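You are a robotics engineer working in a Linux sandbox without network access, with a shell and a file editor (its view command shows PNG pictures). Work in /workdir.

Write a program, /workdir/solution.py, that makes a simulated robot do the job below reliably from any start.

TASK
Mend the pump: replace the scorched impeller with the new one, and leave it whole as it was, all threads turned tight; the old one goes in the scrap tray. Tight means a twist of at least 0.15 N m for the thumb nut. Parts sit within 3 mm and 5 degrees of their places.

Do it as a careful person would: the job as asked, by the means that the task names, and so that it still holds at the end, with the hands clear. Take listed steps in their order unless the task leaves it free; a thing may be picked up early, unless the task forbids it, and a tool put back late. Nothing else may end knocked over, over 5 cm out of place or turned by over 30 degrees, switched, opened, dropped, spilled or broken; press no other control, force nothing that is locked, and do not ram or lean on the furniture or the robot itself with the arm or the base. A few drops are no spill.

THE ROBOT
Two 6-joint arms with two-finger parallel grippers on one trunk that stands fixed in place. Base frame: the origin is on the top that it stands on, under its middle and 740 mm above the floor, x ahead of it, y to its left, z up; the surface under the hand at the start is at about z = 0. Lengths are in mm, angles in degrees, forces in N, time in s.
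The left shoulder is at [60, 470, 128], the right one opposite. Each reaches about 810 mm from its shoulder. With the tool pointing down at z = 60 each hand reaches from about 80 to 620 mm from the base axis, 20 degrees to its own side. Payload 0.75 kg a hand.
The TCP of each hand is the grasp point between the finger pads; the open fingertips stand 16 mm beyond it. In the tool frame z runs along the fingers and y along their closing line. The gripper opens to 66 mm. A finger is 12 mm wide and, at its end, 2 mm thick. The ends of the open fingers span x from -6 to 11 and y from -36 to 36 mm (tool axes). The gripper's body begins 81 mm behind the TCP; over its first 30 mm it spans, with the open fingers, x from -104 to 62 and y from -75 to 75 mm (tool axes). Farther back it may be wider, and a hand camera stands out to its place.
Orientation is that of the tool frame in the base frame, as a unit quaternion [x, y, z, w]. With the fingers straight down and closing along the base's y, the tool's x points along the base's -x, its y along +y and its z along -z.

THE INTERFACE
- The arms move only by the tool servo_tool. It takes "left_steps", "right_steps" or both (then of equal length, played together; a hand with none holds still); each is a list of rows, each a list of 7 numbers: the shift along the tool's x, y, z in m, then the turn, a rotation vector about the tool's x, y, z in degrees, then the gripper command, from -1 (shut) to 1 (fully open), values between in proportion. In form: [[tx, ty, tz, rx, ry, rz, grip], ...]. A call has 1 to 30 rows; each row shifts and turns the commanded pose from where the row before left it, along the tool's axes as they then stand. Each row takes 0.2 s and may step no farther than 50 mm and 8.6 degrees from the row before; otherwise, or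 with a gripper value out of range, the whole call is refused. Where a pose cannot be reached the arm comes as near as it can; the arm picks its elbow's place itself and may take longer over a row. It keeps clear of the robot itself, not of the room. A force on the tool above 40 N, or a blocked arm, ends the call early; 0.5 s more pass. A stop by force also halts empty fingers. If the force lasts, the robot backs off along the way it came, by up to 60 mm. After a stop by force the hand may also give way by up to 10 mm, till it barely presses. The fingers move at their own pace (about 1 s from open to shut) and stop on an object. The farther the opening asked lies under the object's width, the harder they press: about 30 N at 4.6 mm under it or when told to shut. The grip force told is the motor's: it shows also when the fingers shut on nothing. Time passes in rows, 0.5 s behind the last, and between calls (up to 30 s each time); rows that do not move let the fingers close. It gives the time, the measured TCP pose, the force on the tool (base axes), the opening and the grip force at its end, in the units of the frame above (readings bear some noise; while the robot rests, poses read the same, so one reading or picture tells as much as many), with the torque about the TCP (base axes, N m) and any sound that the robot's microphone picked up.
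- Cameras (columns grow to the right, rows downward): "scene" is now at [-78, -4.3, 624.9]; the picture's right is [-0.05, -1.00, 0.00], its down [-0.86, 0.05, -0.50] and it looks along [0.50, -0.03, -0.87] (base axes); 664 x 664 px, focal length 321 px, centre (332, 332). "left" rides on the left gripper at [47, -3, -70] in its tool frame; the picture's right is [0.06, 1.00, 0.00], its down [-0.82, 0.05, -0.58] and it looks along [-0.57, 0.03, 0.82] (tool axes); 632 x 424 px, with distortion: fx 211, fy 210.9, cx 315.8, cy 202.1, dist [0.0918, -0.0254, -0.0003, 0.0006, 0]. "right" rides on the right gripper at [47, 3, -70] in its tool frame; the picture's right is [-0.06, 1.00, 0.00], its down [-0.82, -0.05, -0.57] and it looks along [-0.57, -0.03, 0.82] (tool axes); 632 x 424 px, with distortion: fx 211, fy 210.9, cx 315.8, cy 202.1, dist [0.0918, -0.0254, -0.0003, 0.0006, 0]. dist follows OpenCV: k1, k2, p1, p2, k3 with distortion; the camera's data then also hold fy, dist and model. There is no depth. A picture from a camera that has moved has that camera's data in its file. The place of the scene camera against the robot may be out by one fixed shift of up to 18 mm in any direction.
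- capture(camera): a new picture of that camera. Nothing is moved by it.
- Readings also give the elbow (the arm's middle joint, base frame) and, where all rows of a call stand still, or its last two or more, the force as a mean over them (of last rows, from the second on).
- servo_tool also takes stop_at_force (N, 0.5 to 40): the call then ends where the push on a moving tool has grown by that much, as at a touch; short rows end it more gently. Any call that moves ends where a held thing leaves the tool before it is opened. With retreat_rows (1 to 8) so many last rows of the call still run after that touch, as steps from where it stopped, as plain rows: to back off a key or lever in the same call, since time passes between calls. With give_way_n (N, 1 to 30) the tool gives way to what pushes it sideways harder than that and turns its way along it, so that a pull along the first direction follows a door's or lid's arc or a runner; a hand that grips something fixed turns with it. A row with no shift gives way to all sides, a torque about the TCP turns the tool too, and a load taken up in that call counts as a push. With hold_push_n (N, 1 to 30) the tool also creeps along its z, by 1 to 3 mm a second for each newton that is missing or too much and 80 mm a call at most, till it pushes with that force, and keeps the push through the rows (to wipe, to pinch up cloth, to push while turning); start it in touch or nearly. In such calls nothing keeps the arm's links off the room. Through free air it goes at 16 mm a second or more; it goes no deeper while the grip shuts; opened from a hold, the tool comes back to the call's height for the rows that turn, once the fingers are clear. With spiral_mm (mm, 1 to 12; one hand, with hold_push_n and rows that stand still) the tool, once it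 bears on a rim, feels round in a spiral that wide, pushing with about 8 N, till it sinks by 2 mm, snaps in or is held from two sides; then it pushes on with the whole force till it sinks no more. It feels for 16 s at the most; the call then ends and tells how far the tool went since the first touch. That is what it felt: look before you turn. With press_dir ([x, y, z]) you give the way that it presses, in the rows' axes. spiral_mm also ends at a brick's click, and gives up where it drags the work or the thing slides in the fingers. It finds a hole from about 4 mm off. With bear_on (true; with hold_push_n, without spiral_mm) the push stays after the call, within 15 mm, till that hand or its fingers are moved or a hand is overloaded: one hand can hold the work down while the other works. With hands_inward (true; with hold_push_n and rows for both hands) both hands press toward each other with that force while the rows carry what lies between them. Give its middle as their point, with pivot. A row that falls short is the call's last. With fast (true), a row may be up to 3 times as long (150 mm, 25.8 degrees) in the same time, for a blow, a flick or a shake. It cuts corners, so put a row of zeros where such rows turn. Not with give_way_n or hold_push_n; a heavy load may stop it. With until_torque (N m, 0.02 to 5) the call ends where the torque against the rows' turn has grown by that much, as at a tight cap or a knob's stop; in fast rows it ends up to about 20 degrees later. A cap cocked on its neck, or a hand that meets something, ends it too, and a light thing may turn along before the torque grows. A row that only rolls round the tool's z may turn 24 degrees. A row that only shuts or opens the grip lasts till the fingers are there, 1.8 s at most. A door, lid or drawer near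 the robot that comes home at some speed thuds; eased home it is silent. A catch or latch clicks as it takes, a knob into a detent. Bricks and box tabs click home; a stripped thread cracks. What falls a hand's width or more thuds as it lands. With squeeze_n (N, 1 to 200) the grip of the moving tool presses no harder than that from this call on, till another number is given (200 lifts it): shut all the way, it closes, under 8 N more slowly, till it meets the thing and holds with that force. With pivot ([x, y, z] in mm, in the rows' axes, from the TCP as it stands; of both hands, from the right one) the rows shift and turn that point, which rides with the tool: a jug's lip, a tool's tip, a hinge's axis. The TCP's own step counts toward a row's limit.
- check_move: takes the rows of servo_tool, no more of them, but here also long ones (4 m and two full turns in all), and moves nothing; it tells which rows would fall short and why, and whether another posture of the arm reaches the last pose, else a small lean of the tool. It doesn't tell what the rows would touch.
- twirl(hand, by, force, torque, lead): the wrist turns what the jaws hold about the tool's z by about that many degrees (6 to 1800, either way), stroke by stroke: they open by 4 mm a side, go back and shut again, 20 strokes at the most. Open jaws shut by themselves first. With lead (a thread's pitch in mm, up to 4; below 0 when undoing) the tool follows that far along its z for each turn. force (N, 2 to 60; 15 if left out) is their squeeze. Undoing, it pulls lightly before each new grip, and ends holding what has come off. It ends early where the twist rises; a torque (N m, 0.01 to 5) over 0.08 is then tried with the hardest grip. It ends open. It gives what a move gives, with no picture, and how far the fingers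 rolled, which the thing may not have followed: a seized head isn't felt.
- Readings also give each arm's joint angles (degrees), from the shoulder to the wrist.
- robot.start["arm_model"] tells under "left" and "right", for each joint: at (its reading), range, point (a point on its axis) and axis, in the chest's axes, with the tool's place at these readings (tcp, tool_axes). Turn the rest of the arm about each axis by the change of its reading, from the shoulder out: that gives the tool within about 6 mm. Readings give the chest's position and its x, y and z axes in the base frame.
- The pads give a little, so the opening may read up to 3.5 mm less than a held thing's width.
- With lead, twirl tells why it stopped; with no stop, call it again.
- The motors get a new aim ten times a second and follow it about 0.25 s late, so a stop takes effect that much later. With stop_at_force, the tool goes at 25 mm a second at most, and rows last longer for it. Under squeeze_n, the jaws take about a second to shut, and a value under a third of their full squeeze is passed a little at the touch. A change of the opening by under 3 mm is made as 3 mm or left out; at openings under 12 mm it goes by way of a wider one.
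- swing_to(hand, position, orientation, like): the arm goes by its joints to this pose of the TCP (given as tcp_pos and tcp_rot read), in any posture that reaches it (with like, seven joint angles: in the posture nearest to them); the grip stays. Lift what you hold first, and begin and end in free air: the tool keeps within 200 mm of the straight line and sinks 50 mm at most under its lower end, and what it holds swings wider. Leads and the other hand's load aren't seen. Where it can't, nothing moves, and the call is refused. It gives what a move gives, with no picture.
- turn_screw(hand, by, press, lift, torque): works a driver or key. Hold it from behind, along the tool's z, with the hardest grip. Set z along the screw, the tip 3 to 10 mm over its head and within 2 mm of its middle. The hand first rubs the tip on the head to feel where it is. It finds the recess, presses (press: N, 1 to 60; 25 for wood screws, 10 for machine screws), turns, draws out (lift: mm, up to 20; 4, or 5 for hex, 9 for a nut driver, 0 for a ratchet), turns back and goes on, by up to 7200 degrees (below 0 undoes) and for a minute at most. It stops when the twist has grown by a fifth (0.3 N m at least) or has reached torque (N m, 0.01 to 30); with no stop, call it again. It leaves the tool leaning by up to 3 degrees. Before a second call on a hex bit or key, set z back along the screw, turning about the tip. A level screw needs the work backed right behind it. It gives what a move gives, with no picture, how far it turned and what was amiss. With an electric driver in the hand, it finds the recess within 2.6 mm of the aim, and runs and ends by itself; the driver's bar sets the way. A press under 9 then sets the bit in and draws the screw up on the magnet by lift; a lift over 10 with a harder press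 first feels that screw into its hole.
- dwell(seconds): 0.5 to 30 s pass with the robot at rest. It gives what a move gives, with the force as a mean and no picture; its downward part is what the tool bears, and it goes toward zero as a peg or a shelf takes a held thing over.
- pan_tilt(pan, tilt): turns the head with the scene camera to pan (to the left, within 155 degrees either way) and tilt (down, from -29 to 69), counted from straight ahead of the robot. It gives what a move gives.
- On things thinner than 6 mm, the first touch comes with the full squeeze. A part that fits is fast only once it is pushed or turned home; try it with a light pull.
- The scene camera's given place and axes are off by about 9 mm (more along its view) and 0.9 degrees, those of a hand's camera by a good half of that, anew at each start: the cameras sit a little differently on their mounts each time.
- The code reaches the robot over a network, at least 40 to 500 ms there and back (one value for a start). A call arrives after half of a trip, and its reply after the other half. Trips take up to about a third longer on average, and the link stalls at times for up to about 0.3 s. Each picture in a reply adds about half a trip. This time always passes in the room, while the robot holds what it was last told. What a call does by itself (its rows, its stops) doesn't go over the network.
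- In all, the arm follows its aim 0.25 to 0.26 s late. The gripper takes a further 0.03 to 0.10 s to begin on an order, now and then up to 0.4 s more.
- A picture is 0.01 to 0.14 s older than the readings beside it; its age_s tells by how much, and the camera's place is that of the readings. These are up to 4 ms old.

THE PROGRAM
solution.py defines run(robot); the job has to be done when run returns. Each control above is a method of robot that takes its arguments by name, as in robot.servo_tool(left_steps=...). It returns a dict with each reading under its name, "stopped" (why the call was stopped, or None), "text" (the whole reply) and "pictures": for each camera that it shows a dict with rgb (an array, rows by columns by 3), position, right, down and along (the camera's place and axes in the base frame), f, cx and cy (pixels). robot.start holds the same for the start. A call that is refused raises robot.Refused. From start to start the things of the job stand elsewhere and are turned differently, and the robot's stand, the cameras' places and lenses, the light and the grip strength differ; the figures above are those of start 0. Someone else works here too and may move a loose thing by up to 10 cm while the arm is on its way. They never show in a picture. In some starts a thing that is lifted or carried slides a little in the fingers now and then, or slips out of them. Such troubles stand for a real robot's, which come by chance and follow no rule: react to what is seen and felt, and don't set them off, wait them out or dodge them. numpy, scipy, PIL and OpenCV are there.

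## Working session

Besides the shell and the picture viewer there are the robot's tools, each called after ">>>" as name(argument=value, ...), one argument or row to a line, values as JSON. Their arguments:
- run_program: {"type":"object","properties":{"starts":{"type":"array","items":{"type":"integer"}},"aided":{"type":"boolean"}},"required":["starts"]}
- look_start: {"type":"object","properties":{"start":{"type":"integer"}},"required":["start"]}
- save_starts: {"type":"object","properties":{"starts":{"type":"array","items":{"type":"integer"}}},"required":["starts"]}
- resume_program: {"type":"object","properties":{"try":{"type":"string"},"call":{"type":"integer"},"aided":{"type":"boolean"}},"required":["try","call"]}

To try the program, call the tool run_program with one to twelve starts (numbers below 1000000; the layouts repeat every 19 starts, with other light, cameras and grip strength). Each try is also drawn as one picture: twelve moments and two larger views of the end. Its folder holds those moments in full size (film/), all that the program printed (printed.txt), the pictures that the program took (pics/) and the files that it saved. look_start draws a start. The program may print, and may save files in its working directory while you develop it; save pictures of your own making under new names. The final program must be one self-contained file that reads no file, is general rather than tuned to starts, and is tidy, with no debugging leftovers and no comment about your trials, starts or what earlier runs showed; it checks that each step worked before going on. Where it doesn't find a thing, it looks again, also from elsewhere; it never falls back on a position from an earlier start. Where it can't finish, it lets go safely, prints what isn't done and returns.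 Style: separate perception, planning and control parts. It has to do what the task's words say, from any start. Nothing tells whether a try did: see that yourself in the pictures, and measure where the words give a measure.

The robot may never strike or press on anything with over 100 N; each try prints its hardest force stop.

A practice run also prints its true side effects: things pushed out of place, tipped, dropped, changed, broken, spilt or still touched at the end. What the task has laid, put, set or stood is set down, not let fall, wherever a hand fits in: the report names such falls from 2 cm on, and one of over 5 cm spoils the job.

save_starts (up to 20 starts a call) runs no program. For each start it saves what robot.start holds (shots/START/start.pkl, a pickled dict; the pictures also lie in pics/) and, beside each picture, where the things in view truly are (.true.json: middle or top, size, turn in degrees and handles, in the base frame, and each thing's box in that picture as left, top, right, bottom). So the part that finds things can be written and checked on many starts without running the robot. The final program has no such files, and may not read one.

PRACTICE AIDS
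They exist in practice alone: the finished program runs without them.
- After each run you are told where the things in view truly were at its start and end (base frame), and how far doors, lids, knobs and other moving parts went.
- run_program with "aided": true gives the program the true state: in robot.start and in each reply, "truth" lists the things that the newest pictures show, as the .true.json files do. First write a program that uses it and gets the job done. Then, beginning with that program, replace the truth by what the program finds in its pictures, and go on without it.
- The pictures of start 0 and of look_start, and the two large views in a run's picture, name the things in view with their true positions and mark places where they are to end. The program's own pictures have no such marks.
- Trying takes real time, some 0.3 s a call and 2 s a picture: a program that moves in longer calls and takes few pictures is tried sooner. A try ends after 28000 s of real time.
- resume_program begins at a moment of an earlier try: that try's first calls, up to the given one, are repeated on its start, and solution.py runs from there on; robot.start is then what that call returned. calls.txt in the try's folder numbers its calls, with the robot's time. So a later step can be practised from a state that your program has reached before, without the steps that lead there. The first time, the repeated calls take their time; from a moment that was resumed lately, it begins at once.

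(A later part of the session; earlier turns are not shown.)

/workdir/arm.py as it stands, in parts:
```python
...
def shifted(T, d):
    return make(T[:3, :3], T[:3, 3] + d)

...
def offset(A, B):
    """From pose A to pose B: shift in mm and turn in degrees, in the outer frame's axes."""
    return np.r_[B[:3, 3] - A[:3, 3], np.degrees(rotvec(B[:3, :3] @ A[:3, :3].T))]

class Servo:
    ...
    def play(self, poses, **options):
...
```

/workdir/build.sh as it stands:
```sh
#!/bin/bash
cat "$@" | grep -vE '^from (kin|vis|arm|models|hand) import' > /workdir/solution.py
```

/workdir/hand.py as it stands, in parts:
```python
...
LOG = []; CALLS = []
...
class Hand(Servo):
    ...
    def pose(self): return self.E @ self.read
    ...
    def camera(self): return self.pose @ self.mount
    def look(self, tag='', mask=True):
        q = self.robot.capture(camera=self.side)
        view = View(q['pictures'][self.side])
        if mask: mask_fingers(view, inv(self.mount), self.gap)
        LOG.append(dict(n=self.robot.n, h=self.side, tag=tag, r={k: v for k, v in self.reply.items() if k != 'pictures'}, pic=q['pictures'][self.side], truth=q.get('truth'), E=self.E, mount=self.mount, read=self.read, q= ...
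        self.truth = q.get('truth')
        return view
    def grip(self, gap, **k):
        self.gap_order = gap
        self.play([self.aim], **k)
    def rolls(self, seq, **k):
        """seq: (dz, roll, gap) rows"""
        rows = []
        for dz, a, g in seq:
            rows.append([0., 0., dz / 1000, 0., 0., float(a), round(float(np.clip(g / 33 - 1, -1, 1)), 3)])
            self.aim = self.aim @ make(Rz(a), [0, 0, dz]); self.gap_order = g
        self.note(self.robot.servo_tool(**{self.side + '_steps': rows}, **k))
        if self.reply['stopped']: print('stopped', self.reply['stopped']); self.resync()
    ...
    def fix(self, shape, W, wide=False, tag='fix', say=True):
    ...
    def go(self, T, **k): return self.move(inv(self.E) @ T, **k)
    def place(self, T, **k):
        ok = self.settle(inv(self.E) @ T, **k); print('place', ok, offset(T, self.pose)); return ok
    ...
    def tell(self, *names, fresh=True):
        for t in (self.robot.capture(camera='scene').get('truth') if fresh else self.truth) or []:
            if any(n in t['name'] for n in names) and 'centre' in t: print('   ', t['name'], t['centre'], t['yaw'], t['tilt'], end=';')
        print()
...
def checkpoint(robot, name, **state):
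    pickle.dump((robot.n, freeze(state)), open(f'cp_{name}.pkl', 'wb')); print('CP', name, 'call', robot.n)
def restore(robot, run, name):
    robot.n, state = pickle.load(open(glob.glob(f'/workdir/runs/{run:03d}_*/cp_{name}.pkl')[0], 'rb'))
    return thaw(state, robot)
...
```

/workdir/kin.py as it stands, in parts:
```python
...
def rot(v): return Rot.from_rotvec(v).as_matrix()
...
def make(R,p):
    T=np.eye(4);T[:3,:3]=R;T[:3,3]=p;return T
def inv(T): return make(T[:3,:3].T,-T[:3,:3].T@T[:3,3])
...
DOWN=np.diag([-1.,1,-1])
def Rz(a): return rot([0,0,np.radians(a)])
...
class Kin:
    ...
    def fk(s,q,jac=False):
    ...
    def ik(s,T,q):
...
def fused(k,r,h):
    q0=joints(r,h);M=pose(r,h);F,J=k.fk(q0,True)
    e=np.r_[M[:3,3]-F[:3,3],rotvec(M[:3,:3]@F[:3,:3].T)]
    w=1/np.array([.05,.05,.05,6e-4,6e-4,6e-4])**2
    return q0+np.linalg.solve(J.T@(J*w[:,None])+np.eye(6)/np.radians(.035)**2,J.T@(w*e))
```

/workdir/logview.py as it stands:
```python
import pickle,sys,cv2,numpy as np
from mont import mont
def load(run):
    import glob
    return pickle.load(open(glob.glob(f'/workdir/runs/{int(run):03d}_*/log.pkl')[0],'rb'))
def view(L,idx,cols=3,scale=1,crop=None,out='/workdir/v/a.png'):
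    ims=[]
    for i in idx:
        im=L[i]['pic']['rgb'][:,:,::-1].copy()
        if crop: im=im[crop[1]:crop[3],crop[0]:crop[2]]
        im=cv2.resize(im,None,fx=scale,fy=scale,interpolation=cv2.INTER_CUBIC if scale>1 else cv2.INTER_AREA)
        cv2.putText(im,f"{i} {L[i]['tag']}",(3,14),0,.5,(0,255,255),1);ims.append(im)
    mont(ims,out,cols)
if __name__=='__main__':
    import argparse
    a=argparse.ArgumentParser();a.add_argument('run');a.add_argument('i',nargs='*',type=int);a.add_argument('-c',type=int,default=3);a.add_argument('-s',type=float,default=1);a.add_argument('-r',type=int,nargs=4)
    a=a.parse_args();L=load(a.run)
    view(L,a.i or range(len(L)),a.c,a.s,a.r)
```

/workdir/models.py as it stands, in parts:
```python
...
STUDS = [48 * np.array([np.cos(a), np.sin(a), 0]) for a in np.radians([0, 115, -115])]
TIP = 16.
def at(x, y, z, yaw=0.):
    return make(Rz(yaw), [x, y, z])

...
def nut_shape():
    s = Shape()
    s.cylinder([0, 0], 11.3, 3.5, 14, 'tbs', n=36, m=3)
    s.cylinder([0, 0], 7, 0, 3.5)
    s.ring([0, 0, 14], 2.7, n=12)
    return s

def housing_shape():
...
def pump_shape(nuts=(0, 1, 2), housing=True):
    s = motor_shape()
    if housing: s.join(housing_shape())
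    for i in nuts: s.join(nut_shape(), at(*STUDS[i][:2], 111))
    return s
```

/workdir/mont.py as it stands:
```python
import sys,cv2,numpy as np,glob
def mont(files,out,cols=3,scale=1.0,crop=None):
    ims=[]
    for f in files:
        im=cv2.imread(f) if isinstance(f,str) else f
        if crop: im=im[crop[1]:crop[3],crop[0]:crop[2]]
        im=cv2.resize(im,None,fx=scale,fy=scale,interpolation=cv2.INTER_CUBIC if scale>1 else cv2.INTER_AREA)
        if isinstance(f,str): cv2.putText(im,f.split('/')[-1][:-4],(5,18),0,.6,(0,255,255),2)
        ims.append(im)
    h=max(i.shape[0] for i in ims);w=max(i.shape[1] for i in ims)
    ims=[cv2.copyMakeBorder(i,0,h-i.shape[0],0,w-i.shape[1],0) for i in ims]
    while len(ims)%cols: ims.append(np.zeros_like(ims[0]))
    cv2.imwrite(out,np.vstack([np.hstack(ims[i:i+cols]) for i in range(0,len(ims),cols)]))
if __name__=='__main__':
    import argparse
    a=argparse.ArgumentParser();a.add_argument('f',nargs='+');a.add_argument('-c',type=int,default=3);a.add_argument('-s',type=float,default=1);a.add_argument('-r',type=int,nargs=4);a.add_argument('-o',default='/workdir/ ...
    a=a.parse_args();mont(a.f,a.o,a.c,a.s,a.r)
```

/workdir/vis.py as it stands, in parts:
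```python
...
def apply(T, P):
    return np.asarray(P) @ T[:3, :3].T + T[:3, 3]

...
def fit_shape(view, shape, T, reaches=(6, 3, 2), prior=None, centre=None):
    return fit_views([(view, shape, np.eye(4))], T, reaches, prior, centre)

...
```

View /workdir/v/a.png

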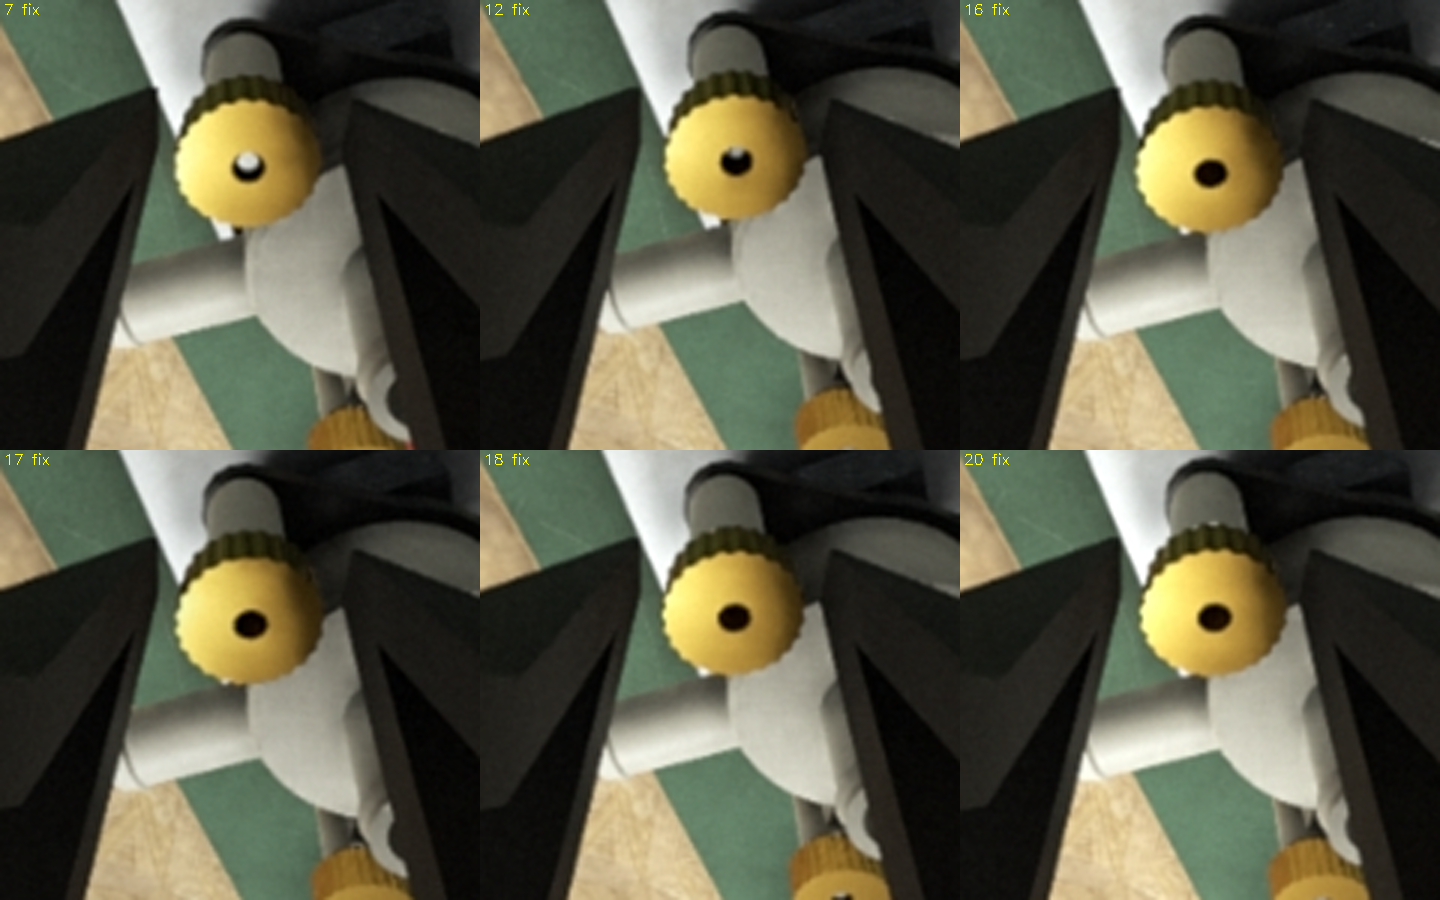

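```bash
cd /workdir && cat > reg1.py <<'E'
import pickle,sys,glob
from arm import *
np.set_printoptions(precision=3,suppress=True,linewidth=170)
def track(run,h,start):
    C=pickle.load(open(glob.glob(f'runs/{run:03d}_*/calls.pkl')[0],'rb'))
    k=Kin(start,h);aim=k.fk(fused(k,start,h));out=[]
    for n,name,a,r in C:
        if name!='servo_tool' or h+'_steps' not in a: continue
        for row in a[h+'_steps']: aim=aim@make(rot(np.radians(row[3:6])),np.array(row[:3])*1000)
        q=fused(k,r,h);T,J=k.fk(q,True);qa=k.ik(aim,q)
        w=np.r_[np.array(r[h+'_wrist_force'])/1000,r[h+'_torque']]
        out.append((n,np.degrees(qa-q),J.T@w,np.array(r[h+'_wrist_force']),offset(T,aim)))
    return out
if __name__=='__main__':
    s=pickle.load(open('shots/0/start.pkl','rb'))
    o=track(13,'left',s)
    D=np.array([x[1] for x in o]);T=np.array([x[2] for x in o])
    for x in o[:26]: print(x[0],x[1],x[2],x[3])
    for j in range(6):
        A=np.c_[T[:,j],np.ones(len(T))];c=np.linalg.lstsq(A,D[:,j],rcond=None)[0];print(j,c,(D[:,j]-A@c).std(),D[:,j].std())
E
python reg1.py
```

```text
2 [-0.224  0.381  0.942  0.154 -0.829 -0.214] [ 0.061 -0.563 -0.678  0.067 -0.119  0.02 ] [ 0.5 -0.8  1.7]
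3 [-0.113  0.289  0.649  0.204 -0.344  0.1  ] [-0.128 -0.481 -0.345 -0.002  0.093  0.02 ] [0.2 0.2 1.5]
4 [-0.097  0.255  0.653  0.171 -0.357  0.112] [ 0.145 -0.073 -0.057  0.087  0.064 -0.01 ] [-0.2 -0.3  0.4]
6 [-0.008  0.251  0.621 -0.006 -0.351  0.336] [-0.46   0.083  0.346 -0.262  0.125 -0.   ] [ 0.1  1.6 -0.5]
7 [-0.008  0.251  0.621 -0.006 -0.351  0.336] [-0.453 -0.23   0.094 -0.257  0.14   0.02 ] [0.1 1.5 0.4]
9 [-0.003  0.23   0.603 -0.031 -0.271  0.068] [ 0.217 -0.233 -0.605  0.105 -0.232  0.   ] [ 0.7 -1.5  0.9]
10 [-0.003  0.225  0.571 -0.031 -0.265  0.068] [ 0.079 -0.284 -0.565  0.077 -0.183  0.03 ] [ 0.7 -1.1  1. ]
12 [ 0.239  0.62  -0.335  0.133 -0.092  0.426] [-0.055  0.406  1.3   -0.023  0.741 -0.039] [-1.9  3.6 -1.8]
13 [-0.077  0.497 -0.757  0.541  0.3    0.212] [0.106 0.829 1.435 0.057 0.891 0.011] [-2.3  4.2 -2.4]
15 [-0.125  0.225 -0.301  0.529  0.131  0.187] [0.112 0.103 0.398 0.044 0.366 0.01 ] [-0.9  1.3 -0.3]
16 [ 0.067 -1.594  0.467  0.459 -0.186 -0.474] [ 0.139 -0.081 -1.266  0.07  -0.9    0.056] [ 1.8 -4.7  0.9]
18 [-0.403  0.363  0.573  0.654 -0.464 -0.297] [ 0.211 -0.466 -0.464  0.043 -0.044  0.005] [-0.1 -0.9  1.3]
20 [-0.325  0.41   0.742  0.678 -0.669 -0.037] [ 0.    -0.548 -0.326 -0.029  0.087 -0.003] [0.  0.  1.4]
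21 [-0.124  0.288  0.081  0.576 -0.235 -0.175] [ 0.311 -0.523  0.562  0.083  0.614 -0.047] [-2.1  3.   0.9]
23 [-0.129  0.142  0.173  0.468 -0.035 -0.608] [ 0.245 -0.5   -0.291  0.139  0.023 -0.02 ] [-0.5 -0.1  1.1]
25 [-0.104  0.107  0.17   0.403 -0.163 -0.408] [-0.202 -0.189 -0.013 -0.061  0.114  0.019] [0.2 0.5 0.5]
27 [-0.074  0.112  0.063  0.467  0.039 -0.548] [ 0.037  0.455  0.662  0.043  0.251 -0.008] [-0.7  1.3 -1.1]
29 [-0.188 -1.615  0.135  0.542  0.013 -0.556] [-0.004 -0.546 -1.417 -0.018 -0.757  0.018] [ 1.8 -3.8  1.4]
30 [-0.124 -1.531  0.119  0.156  0.099 -0.48 ] [ 0.091  0.153 -0.815  0.032 -0.666 -0.011] [ 1.4 -3.3 -0.2]
31 [-0.177 -1.37   0.158  0.457 -0.246 -0.484] [-0.184  0.513  0.318 -0.024 -0.001  0.   ] [ 0.4  0.1 -1.1]
33 [-0.2   -1.239  0.169  0.491 -0.02  -0.24 ] [-0.474 -0.083 -0.77  -0.252 -0.556 -0.03 ] [ 2.2 -2.   0.2]
35 [-0.15  -1.069  0.07   0.221 -0.104 -0.268] [ 0.282  0.429  0.608  0.111  0.241 -0.01 ] [-1.1  0.9 -1. ]
37 [-0.128  0.236  0.149  0.257 -0.217 -0.156] [ 0.029 -0.193  0.315  0.017  0.337 -0.   ] [-0.8  1.5  0.4]
38 [-0.052  0.127  0.192  0.473 -0.23  -0.009] [-0.001 -0.283 -0.239  0.012  0.015  0.017] [ 0.1 -0.3  0.8]
40 [-0.176  0.126  0.2    0.352 -0.179 -0.776] [-0.325 -0.207  0.388 -0.12   0.392  0.03 ] [-0.3  2.1  0.4]
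42 [-0.147  0.069  0.189  0.306 -0.213 -0.448] [ 0.194 -0.175 -0.075  0.071  0.067 -0.012] [-0.4 -0.1  0.5]
0 [-0.041 -0.112] 0.10271282977160869 0.10310707128044237
1 [-0.684 -0.275] 0.7345113764901032 0.7712554039478261
2 [-0.268  0.201] 0.2739494583510686 0.3214347227663562
3 [0.175 0.355] 0.189408087748052 0.19033079767722977
4 [-0.012 -0.166] 0.2147448601898609 0.21479961582617116
5 [-2.356 -0.167] 0.3151161079013104 0.31890733275507493
```

```bash
cd /workdir && cat > exp10.py <<'E'
def nut_height(L,W,i,h):
    T=inv(L.camera)@W@at(*STUDS[i][:2],111+h)
    f=fit_shape(L.view,nut_shape(),T,(3,2,1.5),(T,[.5,.5,3,1,1,1]))
    return apply(inv(W)@L.camera@f.pose,[0,0,0])-STUDS[i]-[0,0,111],f.share
def tool(p,psi): return make(Rz(psi)@DOWN,np.array(p,float)+[0,0,TIP])
def in_hand(L,shape,G,tag):
    v=L.look(tag);T=inv(L.mount)@G
    f=fit_shape(v,shape,T,(6,3,2,1.5),(T,[2,2,3,3,3,3]));print(tag,len(LOG)-1,round(f.share,2),f.count,offset(G,L.mount@f.pose),f.spread)
    return L.mount@f.pose
def lower(L,n,dz=2.5):
    for k in range(n):
        L.play([shifted(L.aim,inv(L.E)[:3,:3]@[0,0,-dz])]);print('   low',L.pose[:3,3]-[0,0,TIP],L.force)
def main(robot):
    S=restore(robot,13,'s13');L,R,h=S['L'],S['R'],S['h']
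    W=at(279.3,20.2,0);left=[0,1,2]
    stroke=[(0,0,0)]+[(0,-24,0)]*4+[(0,0,0),(0,0,31)]+[(0,24,31)]*4+[(0,0,31)]
    for i,psi,spot in ((1,-113,(335,175)),(0,-48,(370,175)),(2,-163,(405,175))):
        p=apply(W,STUDS[i]);sh=pump_shape(left);left.remove(i);rest=pump_shape(left)
        over=lambda z:tool(p+[0,0,z],psi)
        if i!=1:
            L.grip(31)
            L.go(over(165));L.fix(sh,W,True);L.go(over(132),step=5);L.place(over(132));L.fix(sh,W)
            L.go(over(117),step=3);L.place(over(116));L.fix(sh,W);h=0
            for k in range(13):
                L.rolls(stroke*2);f=L.fix(rest,W,say=False)
                d,s=nut_height(L,W,i,h);h=d[2];e=offset(over(116+h),L.pose)
                print(k,round(f.share,2),'nut',d,round(s,2),'hand',e)
                if np.hypot(*e[:2])>1.5 or abs(e[2])>2: L.place(over(116+h),tol=(.8,.8,1.2,1,1,2))
        L.place(over(115.5+h));L.grip(0);print('gap',L.gap)
        G=inv(L.pose)@W@at(*STUDS[i][:2],111+h)
        L.go(shifted(L.pose,[0,0,16]),step=2);L.go(over(160));G=in_hand(L,nut_shape(),G,'nut');L.tell('nut','motor',fresh=False)
        L.go(tool([*spot,160],0));L.go(tool([*spot,60],0));L.fix(rest,W,True)
        L.go(tool([*spot,24],0),step=8);L.fix(rest,W);print(L.pose[:3,3]-[0,0,TIP],L.force);lower(L,6)
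        L.look('down');L.tell('nut',fresh=False)
        L.grip(34);print(L.pose[:3,3]-[0,0,TIP],L.force);L.look('open');L.go(tool([*spot,60],0),step=8);L.look('up');L.tell('nut',fresh=False);L.go(tool([*spot,165],0))
        checkpoint(robot,f'n{i}',L=L,R=R)
    sh=pump_shape(())
    L.grip(44)
    for psi in (90,-90,-180,0):
        L.go(tool([279,20,170],psi));L.fix(sh,W,True)
    over=lambda z:tool([279.3,20.2,z],0)
    L.go(over(148),step=5);L.place(over(148));L.fix(sh,W);L.go(over(122),step=4);L.place(over(121));L.fix(sh,W)
    checkpoint(robot,'h0',L=L,R=R)
    L.grip(0);print('gap',L.gap);G=inv(L.pose)@W
    for z in (126,132,140,150,165,175):
        L.go(over(z),step=2);print(L.pose[:3,3]-[0,0,TIP],L.force);G=in_hand(L,housing_shape(),G,'housing');L.tell('hous','motor','scor',fresh=False)
    spot=(400,260)
    L.go(tool([*spot,175],0));L.go(tool([*spot,58],0),step=10);G=in_hand(L,housing_shape(),G,'housing');lower(L,7)
    L.grip(44);L.go(tool([*spot,90],0),step=8);L.look('hup');L.go(tool([*spot,165],0));L.grip(66)
    checkpoint(robot,'h1',L=L,R=R)
    for psi in (90,30,-30,-90,-150,-210):
        for z in (140,):
            L.go(tool([279,20,z+20],psi));L.go(tool([279,20,z],psi));L.look('bare')
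    L.go(tool([279,20,170],0));L.go(tool([300,200,170],0));L.tell('nut','hous','motor','scor')
    checkpoint(robot,'h2',L=L,R=R)
E
./build.sh kin.py arm.py vis.py models.py hand.py exp10.py
```

```text
(no output)
```

>>> resume_program(
  try="013_start0",
  call=58,
  aided=true,
)

```text
start 0: the program ran to its end; ended at 572 s after 297 calls; force stops 0; side effects: none; picture: runs/014_start0/film.png
truly, at the start (base frame, mm): pump housing middle [273.0, 20.0, 113.0], turned -90.0 degrees; new impeller middle [230.0, 237.0, 20.0], turned 24.0 degrees; thumb nut middle [327.0, 20.0, 118.0], turned -90.0 degrees; thumb nut middle [259.0, 64.0, 118.0], turned -90.0 degrees; thumb nut middle [259.0, -23.0, 118.0], turned -90.0 degrees; scorched impeller middle [279.0, 20.0, 98.0], turned -90.0 degrees; pump scrap top [281.0, -195.0, 15.0], turned -90.0 degrees; pump motor middle [280.0, 20.0, 67.0], turned -90.0 degrees; scrap tray middle [281.0, -195.0, 25.0], turned -90.0 degrees; pump job board middle [341.0, 20.0, 17.0], turned -90.0 degrees; pump leaflet middle [611.0, -250.0, 133.0], turned -90.0 degrees
truly, at the end (base frame, mm): pump housing middle [385.0, 262.0, 39.0], turned -88.0 degrees; thumb nut middle [371.0, 176.0, 18.0], turned -111.0 degrees; thumb nut middle [338.0, 173.0, 18.0], turned 141.0 degrees; thumb nut middle [400.0, 176.0, 18.0], turned -10.0 degrees; scorched impeller middle [278.0, 19.0, 98.0], turned -89.0 degrees; pump scrap top [281.0, -195.0, 15.0], turned -90.0 degrees; pump motor middle [279.0, 19.0, 67.0], turned -89.0 degrees; scrap tray middle [281.0, -195.0, 25.0], turned -90.0 degrees; pump job board middle [341.0, 20.0, 17.0], turned -90.0 degrees; pump leaflet middle [611.0, -250.0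, 133.0], turned -90.0 degrees
4 203 [ 0.35  0.1   0.17 -0.13  0.08  0.16]
place True [0.31 0.02 0.63 0.16 0.08 0.07]
fix 55 0.76 182 [ 1.06 -0.2   0.11 -0.07 -0.01  0.05]
CP h0 call 305
gap 25.0
[280.48  19.72 124.36] [ 3.  -1.5 -2.7]
housing 56 0.72 111 [ 0.02 -0.88 -0.21  0.18  0.02  0.15] [0.36 0.26 0.22 0.13 0.19 0.07]
    pump housing [272.0, 18.0, 116.0] -89.0 0;    scorched impeller [278.0, 19.0, 98.0] -89.0 0;    pump motor [279.0, 19.0, 67.0] -89.0 0;
[280.65  19.82 130.04] [ 1.   2.1 -3.1]
housing 57 0.7 109 [ 0.01 -0.01 -0.06  0.   -0.    0.02] [0.37 0.27 0.22 0.13 0.2  0.07]
    pump housing [272.0, 19.0, 121.0] -89.0 0;    scorched impeller [278.0, 19.0, 98.0] -89.0 0;    pump motor [279.0, 19.0, 67.0] -89.0 0;
[280.73  20.04 137.03] [ 1.6  0.5 -3.4]
housing 58 0.73 113 [-1.36 -0.02  0.1   0.01 -0.6  -0.04] [0.35 0.26 0.21 0.13 0.19 0.07]
    pump housing [271.0, 19.0, 128.0] -89.0 1;    scorched impeller [278.0, 19.0, 98.0] -89.0 0;    pump motor [279.0, 19.0, 67.0] -89.0 0;
[280.32  20.22 147.45] [ 2.4  0.7 -3.9]
housing 59 0.71 110 [-1.45 -0.03  0.07  0.02 -0.62 -0.01] [0.35 0.27 0.21 0.14 0.19 0.07]
    pump housing [271.0, 19.0, 139.0] -89.0 1;    scorched impeller [278.0, 19.0, 98.0] -89.0 0;    pump motor [279.0, 19.0, 67.0] -89.0 0;
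[276.89  19.77 164.31] [ 0.  -0.4 -1.8]
housing 60 0.72 112 [-1.96  0.04 -0.1  -0.02 -0.89 -0.03] [0.35 0.27 0.21 0.14 0.19 0.06]
    pump housing [267.0, 18.0, 156.0] -89.0 2;    scorched impeller [278.0, 19.0, 98.0] -89.0 0;    pump motor [279.0, 19.0, 67.0] -89.0 0;
[279.35  20.41 176.83] [-3.4  5.2 -2.7]
housing 61 0.73 114 [-0.11  0.01 -0.1  -0.01 -0.06 -0.01] [0.35 0.27 0.21 0.14 0.19 0.06]
    pump housing [269.0, 19.0, 168.0] -89.0 2;    scorched impeller [278.0, 19.0, 98.0] -89.0 0;    pump motor [279.0, 19.0, 67.0] -89.0 0;
housing 62 0.76 119 [ 0.04  0.03  0.06 -0.    0.05  0.05] [0.36 0.26 0.2  0.14 0.19 0.06]
   low [401.09 260.42  56.43] [ 0.6 -0.5  0.3]
   low [400.4  261.12  53.35] [ 0.1 -0.2  0.5]
   low [399.57 261.37  52.16] [ 0.7 -0.6  0.8]
   low [400.07 261.22  49.74] [ 0.5 -0.5  1.5]
   low [400.38 260.78  46.83] [ 0.5 -0.4  0.9]
   low [400.18 260.89  44.52] [ 1.3 -0.6  5.5]
   low [400.46 260.77  44.14] [0.6 0.3 6. ]
CP h1 call 333
    pump housing [385.0, 262.0, 39.0] -88.0 0;    thumb nut [371.0, 176.0, 18.0] -111.0 0;    thumb nut [338.0, 173.0, 18.0] 141.0 0;    thumb nut [400.0, 176.0, 18.0] -10.0 0;    scorched impeller [278.0, 19.0, 98.0] -89.0 0;    pump motor [279.0, 19.0, 67.0] -89.0 0;
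CP h2 call 355
```

```bash
cd /workdir; ls runs | tail -2; cat runs/014*/printed.txt | cut -c1-200
```

```text
013_start0
014_start0
place True [-0.01  0.3   0.57 -0.23 -0.03 -0.01]
gap 21.1
nut 0 0.98 45 [-1.25  0.15  1.08 -0.68 -1.93 -0.  ] [0.24 0.29 0.46 0.72 1.04 3.  ]
    thumb nut [327.0, 20.0, 118.0] -90.0 0;    thumb nut [256.0, 63.0, 160.0] 26.0 0;    thumb nut [259.0, -23.0, 118.0] -90.0 0;    pump motor [280.0, 20.0, 67.0] -90.0 0;
fix 1 0.12 11 [0. 0. 0. 0. 0. 0.]
fix 2 0.43 12 [0. 0. 0. 0. 0. 0.]
[335.39 174.37  25.36] [ 0.9 -0.5  1.9]
   low [335.17 174.18  21.86] [ 1.5 -1.1  1. ]
   low [335.05 173.98  19.17] [ 0.6 -0.3  1.2]
   low [335.28 173.37  16.66] [ 0.3 -0.3  0.9]
   low [335.08 173.28  13.97] [ 0.7 -0.7  0.5]
   low [335.07 173.27  13.77] [-1.9  1.9  6.7]
   low [335.24 173.08  13.66] [-1.3  2.1 14.3]
    thumb nut [327.0, 20.0, 118.0] -90.0 0;    thumb nut [338.0, 173.0, 18.0] 141.0 0;    thumb nut [259.0, -23.0, 118.0] -90.0 0;
[335.22 172.96  13.57] [ 0.9 -1.6  0.9]
    thumb nut [327.0, 20.0, 118.0] -90.0 0;    thumb nut [338.0, 173.0, 18.0] 141.0 0;    thumb nut [259.0, -23.0, 118.0] -90.0 0;
CP n1 call 92
fix 6 0.91 326 [-0.55  0.91  2.72 -0.25 -0.04 -0.46]
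place True [-0.    0.12  0.15  0.5  -0.07  0.02]
fix 7 0.88 302 [ 0.88 -0.12 -0.17 -0.01  0.11  0.2 ]
place True [ 0.18  0.19 -0.1  -0.09  0.07 -0.01]
fix 8 0.86 277 [ 0.61  0.06  0.08  0.04 -0.05  0.06]
0 0.83 nut [0.01 0.01 0.31] 0.89 hand [ 1.32 -0.7   1.51 -0.61 -0.    0.41]
1 0.83 nut [0.08 0.05 0.56] 0.93 hand [ 0.77 -1.14  3.46 -0.87  0.    0.46]
place True [-0.29  0.21  0.5   0.12  0.05 -0.26]
2 0.81 nut [ 0.09 -0.04  0.94] 0.92 hand [-0.34 -0.15 -1.78  0.12 -0.04  0.05]
3 0.84 nut [ 0.09 -0.01  1.44] 0.9 hand [-0.52  0.41 -2.12  0.19  0.01 -0.22]
place True [ 0.12  0.41 -1.06  0.15 -0.19 -0.12]
4 0.85 nut [ 0.15 -0.04  1.71] 0.93 hand [ 0.7  -0.71  2.31 -0.28 -0.19  0.46]
place True [-0.6   0.19 -0.95 -0.03  0.08 -0.34]
5 0.84 nut [ 0.15 -0.04  2.24] 0.93 hand [ 1.01 -0.76  2.45 -0.61 -0.32 -0.36]
place True [ 0.28  0.13  1.07 -0.2   0.02  0.11]
6 0.84 nut [ 0.07 -0.01  2.67] 0.92 hand [ 0.59 -0.79 -1.59 -0.15  0.38  0.15]
7 0.85 nut [0.03 0.03 3.25] 0.92 hand [ 0.3  -0.49 -4.04  0.01  0.39  0.25]
place True [ 0.42  0.03 -0.65  0.04  0.19 -0.1 ]
8 0.86 nut [ 0.15 -0.03  3.36] 0.96 hand [ 0.73 -0.27  1.88 -0.31  0.14  0.32]
9 0.85 nut [ 0.21 -0.09  3.7 ] 0.96 hand [ 0.65 -0.98  4.24 -0.76  0.04  0.16]
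place True [ 0.48 -0.04 -0.66 -0.23 -0.17 -0.04]
10 0.81 nut [ 0.08 -0.01  4.4 ] 0.94 hand [-0.6  -0.15 -2.89  0.03 -0.22  0.04]
place True [-0.3   0.23 -0.12  0.21 -0.37 -0.02]
11 0.86 nut [0.1  0.26 4.46] 0.92 hand [ 0.03  0.18  0.46  0.21 -0.51  0.23]
12 0.85 nut [ 0.2  -0.18  4.76] 0.86 hand [-0.53  0.08  2.54  0.21 -0.45  0.06]
place True [ 0.52 -0.39  0.51 -0.2  -0.33 -0.09]
place True [ 0.33 -0.17 -0.68  0.15 -0.28  0.08]
gap 21.3
nut 22 0.89 40 [-0.08  0.24  0.01  0.02 -0.35 -0.  ] [0.33 0.25 0.44 1.21 1.08 3.  ]
    thumb nut [326.0, 22.0, 158.0] -162.0 0;    thumb nut [338.0, 173.0, 18.0] 141.0 0;    thumb nut [259.0, -23.0, 118.0] -90.0 0;    pump motor [280.0, 20.0, 67.0] -90.0 0;
fix 23 0.28 5 [0. 0. 0. 0. 0. 0.]
fix 24 0.69 9 [-0.64 -0.06  0.38 -0.12  0.07  0.59]
[369.3  174.54  26.87] [-0.2 -0.8  0.1]
   low [369.46 175.05  23.76] [-0.2  0.3  1.6]
   low [368.77 175.88  20.89] [ 0.2 -1.5  1.1]
   low [368.65 175.67  17.79] [ 0.6 -0.4  1.6]
   low [368.81 175.83  13.98] [ 0.  -1.1  0.7]
   low [369.26 175.52  13.06] [ 0.1 -0.5  7.3]
   low [369.63 175.41  12.75] [-1.6  1.2 11.2]
    thumb nut [371.0, 176.0, 18.0] -111.0 0;    thumb nut [338.0, 173.0, 18.0] 141.0 0;    thumb nut [259.0, -23.0, 118.0] -90.0 0;
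[369.66 175.21  12.77] [ 0.9 -0.6  1.1]
    thumb nut [371.0, 176.0, 18.0] -111.0 0;    thumb nut [338.0, 173.0, 18.0] 141.0 0;    thumb nut [259.0, -23.0, 118.0] -90.0 0;
CP n0 call 188
fix 28 0.82 247 [-1.96  0.59 -3.54  0.56 -0.3  -1.02]
place False [ 0.21  0.32 -1.01  0.22  0.24 -0.04]
fix 29 0.72 214 [ 0.92 -0.46  0.42 -0.01 -0.14  0.11]
place True [-0.29 -0.23  0.35 -0.03 -0.06  0.12]
fix 30 0.73 195 [ 0.45 -0.04 -0.2  -0.01  0.07  0.07]
0 0.65 nut [-0.1   0.03  0.56] 0.9 hand [ 0.63  0.74  0.48 -0.11 -0.39  0.28]
1 0.68 nut [-0.06  0.05  1.12] 0.9 hand [ 0.61 -0.3   1.01 -0.43 -0.33  0.32]
2 0.64 nut [-0.02  0.09  1.6 ] 0.94 hand [ 1.63 -0.02  1.73 -0.35 -0.5   0.04]
place True [-0.32 -0.55  0.88 -0.46  0.13  0.05]
3 0.67 nut [0.02 0.01 2.28] 0.92 hand [-0.27  0.05 -1.43 -0.21  0.38  0.38]
4 0.69 nut [-0.02  0.01  2.44] 0.9 hand [-0.7  -0.36 -2.72 -0.27  0.33  0.32]
place True [-0.71  0.26 -0.52 -0.07  0.28 -0.07]
5 0.69 nut [-0.1   0.09  2.96] 0.92 hand [ 0.29 -0.21  1.41 -0.28  0.07  0.1 ]
6 0.65 nut [0.07 0.05 3.45] 0.88 hand [ 0.77 -0.37  3.52 -0.27 -0.18  0.18]
place True [-0.34  0.35 -0.54  0.16  0.14 -0.02]
7 0.68 nut [-0.18  0.04  3.85] 0.96 hand [-0.42  1.3  -3.22  0.2   0.3   0.43]
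place True [-0.4  -0.26 -0.73 -0.21  0.25 -0.22]
8 0.66 nut [-0.17  0.02  4.04] 0.93 hand [-0.09  0.13  1.22 -0.38  0.24 -0.13]
9 0.68 nut [-0.13  0.11  4.26] 0.93 hand [-0.26 -0.6   2.35 -0.7   0.18  0.2 ]
place True [ 0.27 -0.02  1.09 -0.51  0.03 -0.07]
10 0.68 nut [-0.18  0.02  4.76] 0.94 hand [ 0.32  0.02 -2.1  -0.15  0.03  0.48]
place True [-0.08  0.38  0.89 -0.05  0.05 -0.12]
11 0.7 nut [ 0.11 -0.1   5.46] 0.96 hand [ 0.52 -0.41  3.81 -0.54  0.12 -0.48]
place True [-0.77 -0.11 -0.13 -0.07  0.3   0.21]
12 0.65 nut [-0.28  0.13  5.19] 0.93 hand [-1.38 -0.01 -0.54  0.12  0.01  0.05]
place True [-0.14  0.23  0.04  0.22 -0.44 -0.02]
gap 21.8
nut 44 1.0 48 [-0.43 -0.12  0.42 -0.08 -1.05  0.  ] [0.26 0.25 0.43 1.   0.67 3.  ]
    thumb nut [371.0, 176.0, 18.0] -111.0 0;    thumb nut [338.0, 173.0, 18.0] 141.0 0;    thumb nut [257.0, -26.0, 159.0] -175.0 0;    pump motor [279.0, 19.0, 67.0] -89.0 0;
fix 45 0.0 0 [0. 0. 0. 0. 0. 0.]
fix 46 0.0 0 [0. 0. 0. 0. 0. 0.]
[404.66 174.11  25.46] [1.1 0.6 1.8]
   low [404.03 174.43  23.69] [ 0.2 -1.2  1.8]
   low [404.55 174.14  20.08] [-0.1 -0.8  0.9]
   low [404.58 174.12  17.37] [ 1.4 -1.1  0.6]
   low [405.08 173.8   15.05] [ 0.8 -1.3  0.9]
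   low [405.   173.7   12.46] [ 0.  -0.9  6.5]
   low [405.2  173.59  12.25] [-1.2  0.4 12.1]
    thumb nut [371.0, 176.0, 18.0] -111.0 0;    thumb nut [338.0, 173.0, 18.0] 141.0 0;    thumb nut [400.0, 176.0, 18.0] -10.0 1;
[405.13 173.48  12.25] [ 0.  -0.6  0.5]
    thumb nut [371.0, 176.0, 18.0] -111.0 0;    thumb nut [338.0, 173.0, 18.0] 141.0 0;    thumb nut [400.0, 176.0, 18.0] -10.0 0;
CP n2 call 285
fix 50 0.83 239 [-2.67  0.11  0.41 -0.25  0.03  0.1 ]
fix 51 0.77 215 [ 0.19  0.62 -0.11 -0.02  0.13  0.04]
fix 52 0.83 214 [-0.18  0.16  0.1   0.1  -0.16  0.17]
fix 53 0.75 215 [ 0.36 -0.5  -0.48 -0.04  0.06 -0.25]
place True [ 0.17 -0.34 -0.54  0.2   0.22 -0.1 ]
fix 54 0.74 203 [ 0.35  0.1   0.17 -0.13  0.08  0.16]
place True [0.31 0.02 0.63 0.16 0.08 0.07]
fix 55 0.76 182 [ 1.06 -0.2   0.11 -0.07 -0.01  0.05]
CP h0 call 305
gap 25.0
[280.48  19.72 124.36] [ 3.  -1.5 -2.7]
housing 56 0.72 111 [ 0.02 -0.88 -0.21  0.18  0.02  0.15] [0.36 0.26 0.22 0.13 0.19 0.07]
    pump housing [272.0, 18.0, 116.0] -89.0 0;    scorched impeller [278.0, 19.0, 98.0] -89.0 0;    pump motor [279.0, 19.0, 67.0] -89.0 0;
[280.65  19.82 130.04] [ 1.   2.1 -3.1]
housing 57 0.7 109 [ 0.01 -0.01 -0.06  0.   -0.    0.02] [0.37 0.27 0.22 0.13 0.2  0.07]
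    pump housing [272.0, 19.0, 121.0] -89.0 0;    scorched impeller [278.0, 19.0, 98.0] -89.0 0;    pump motor [279.0, 19.0, 67.0] -89.0 0;
[280.73  20.04 137.03] [ 1.6  0.5 -3.4]
housing 58 0.73 113 [-1.36 -0.02  0.1   0.01 -0.6  -0.04] [0.35 0.26 0.21 0.13 0.19 0.07]
    pump housing [271.0, 19.0, 128.0] -89.0 1;    scorched impeller [278.0, 19.0, 98.0] -89.0 0;    pump motor [279.0, 19.0, 67.0] -89.0 0;
[280.32  20.22 147.45] [ 2.4  0.7 -3.9]
housing 59 0.71 110 [-1.45 -0.03  0.07  0.02 -0.62 -0.01] [0.35 0.27 0.21 0.14 0.19 0.07]
    pump housing [271.0, 19.0, 139.0] -89.0 1;    scorched impeller [278.0, 19.0, 98.0] -89.0 0;    pump motor [279.0, 19.0, 67.0] -89.0 0;
[276.89  19.77 164.31] [ 0.  -0.4 -1.8]
housing 60 0.72 112 [-1.96  0.04 -0.1  -0.02 -0.89 -0.03] [0.35 0.27 0.21 0.14 0.19 0.06]
    pump housing [267.0, 18.0, 156.0] -89.0 2;    scorched impeller [278.0, 19.0, 98.0] -89.0 0;    pump motor [279.0, 19.0, 67.0] -89.0 0;
[279.35  20.41 176.83] [-3.4  5.2 -2.7]
housing 61 0.73 114 [-0.11  0.01 -0.1  -0.01 -0.06 -0.01] [0.35 0.27 0.21 0.14 0.19 0.06]
    pump housing [269.0, 19.0, 168.0] -89.0 2;    scorched impeller [278.0, 19.0, 98.0] -89.0 0;    pump motor [279.0, 19.0, 67.0] -89.0 0;
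housing 62 0.76 119 [ 0.04  0.03  0.06 -0.    0.05  0.05] [0.36 0.26 0.2  0.14 0.19 0.06]
   low [401.09 260.42  56.43] [ 0.6 -0.5  0.3]
   low [400.4  261.12  53.35] [ 0.1 -0.2  0.5]
   low [399.57 261.37  52.16] [ 0.7 -0.6  0.8]
   low [400.07 261.22  49.74] [ 0.5 -0.5  1.5]
   low [400.38 260.78  46.83] [ 0.5 -0.4  0.9]
   low [400.18 260.89  44.52] [ 1.3 -0.6  5.5]
   low [400.46 260.77  44.14] [0.6 0.3 6. ]
CP h1 call 333
    pump housing [385.0, 262.0, 39.0] -88.0 0;    thumb nut [371.0, 176.0, 18.0] -111.0 0;    thumb nut [338.0, 173.0, 18.0] 141.0 0;    thumb nut [400.0, 176.0, 18.0] -10.0 0;    scorched impeller [2
CP h2 call 355
```

```bash
cd /workdir && python - <<'E'
from logview import *
L=load(14)
print([(i,l['tag']) for i,l in enumerate(L)][60:])
view(L,range(64,70),3,2.5,(215,90,415,290))
view(L,[0,3,4,55,59,62],3,0.8,None,'v/b.png')
E
```

```text
[(60, 'housing'), (61, 'housing'), (62, 'housing'), (63, 'hup'), (64, 'bare'), (65, 'bare'), (66, 'bare'), (67, 'bare'), (68, 'bare'), (69, 'bare')]
```

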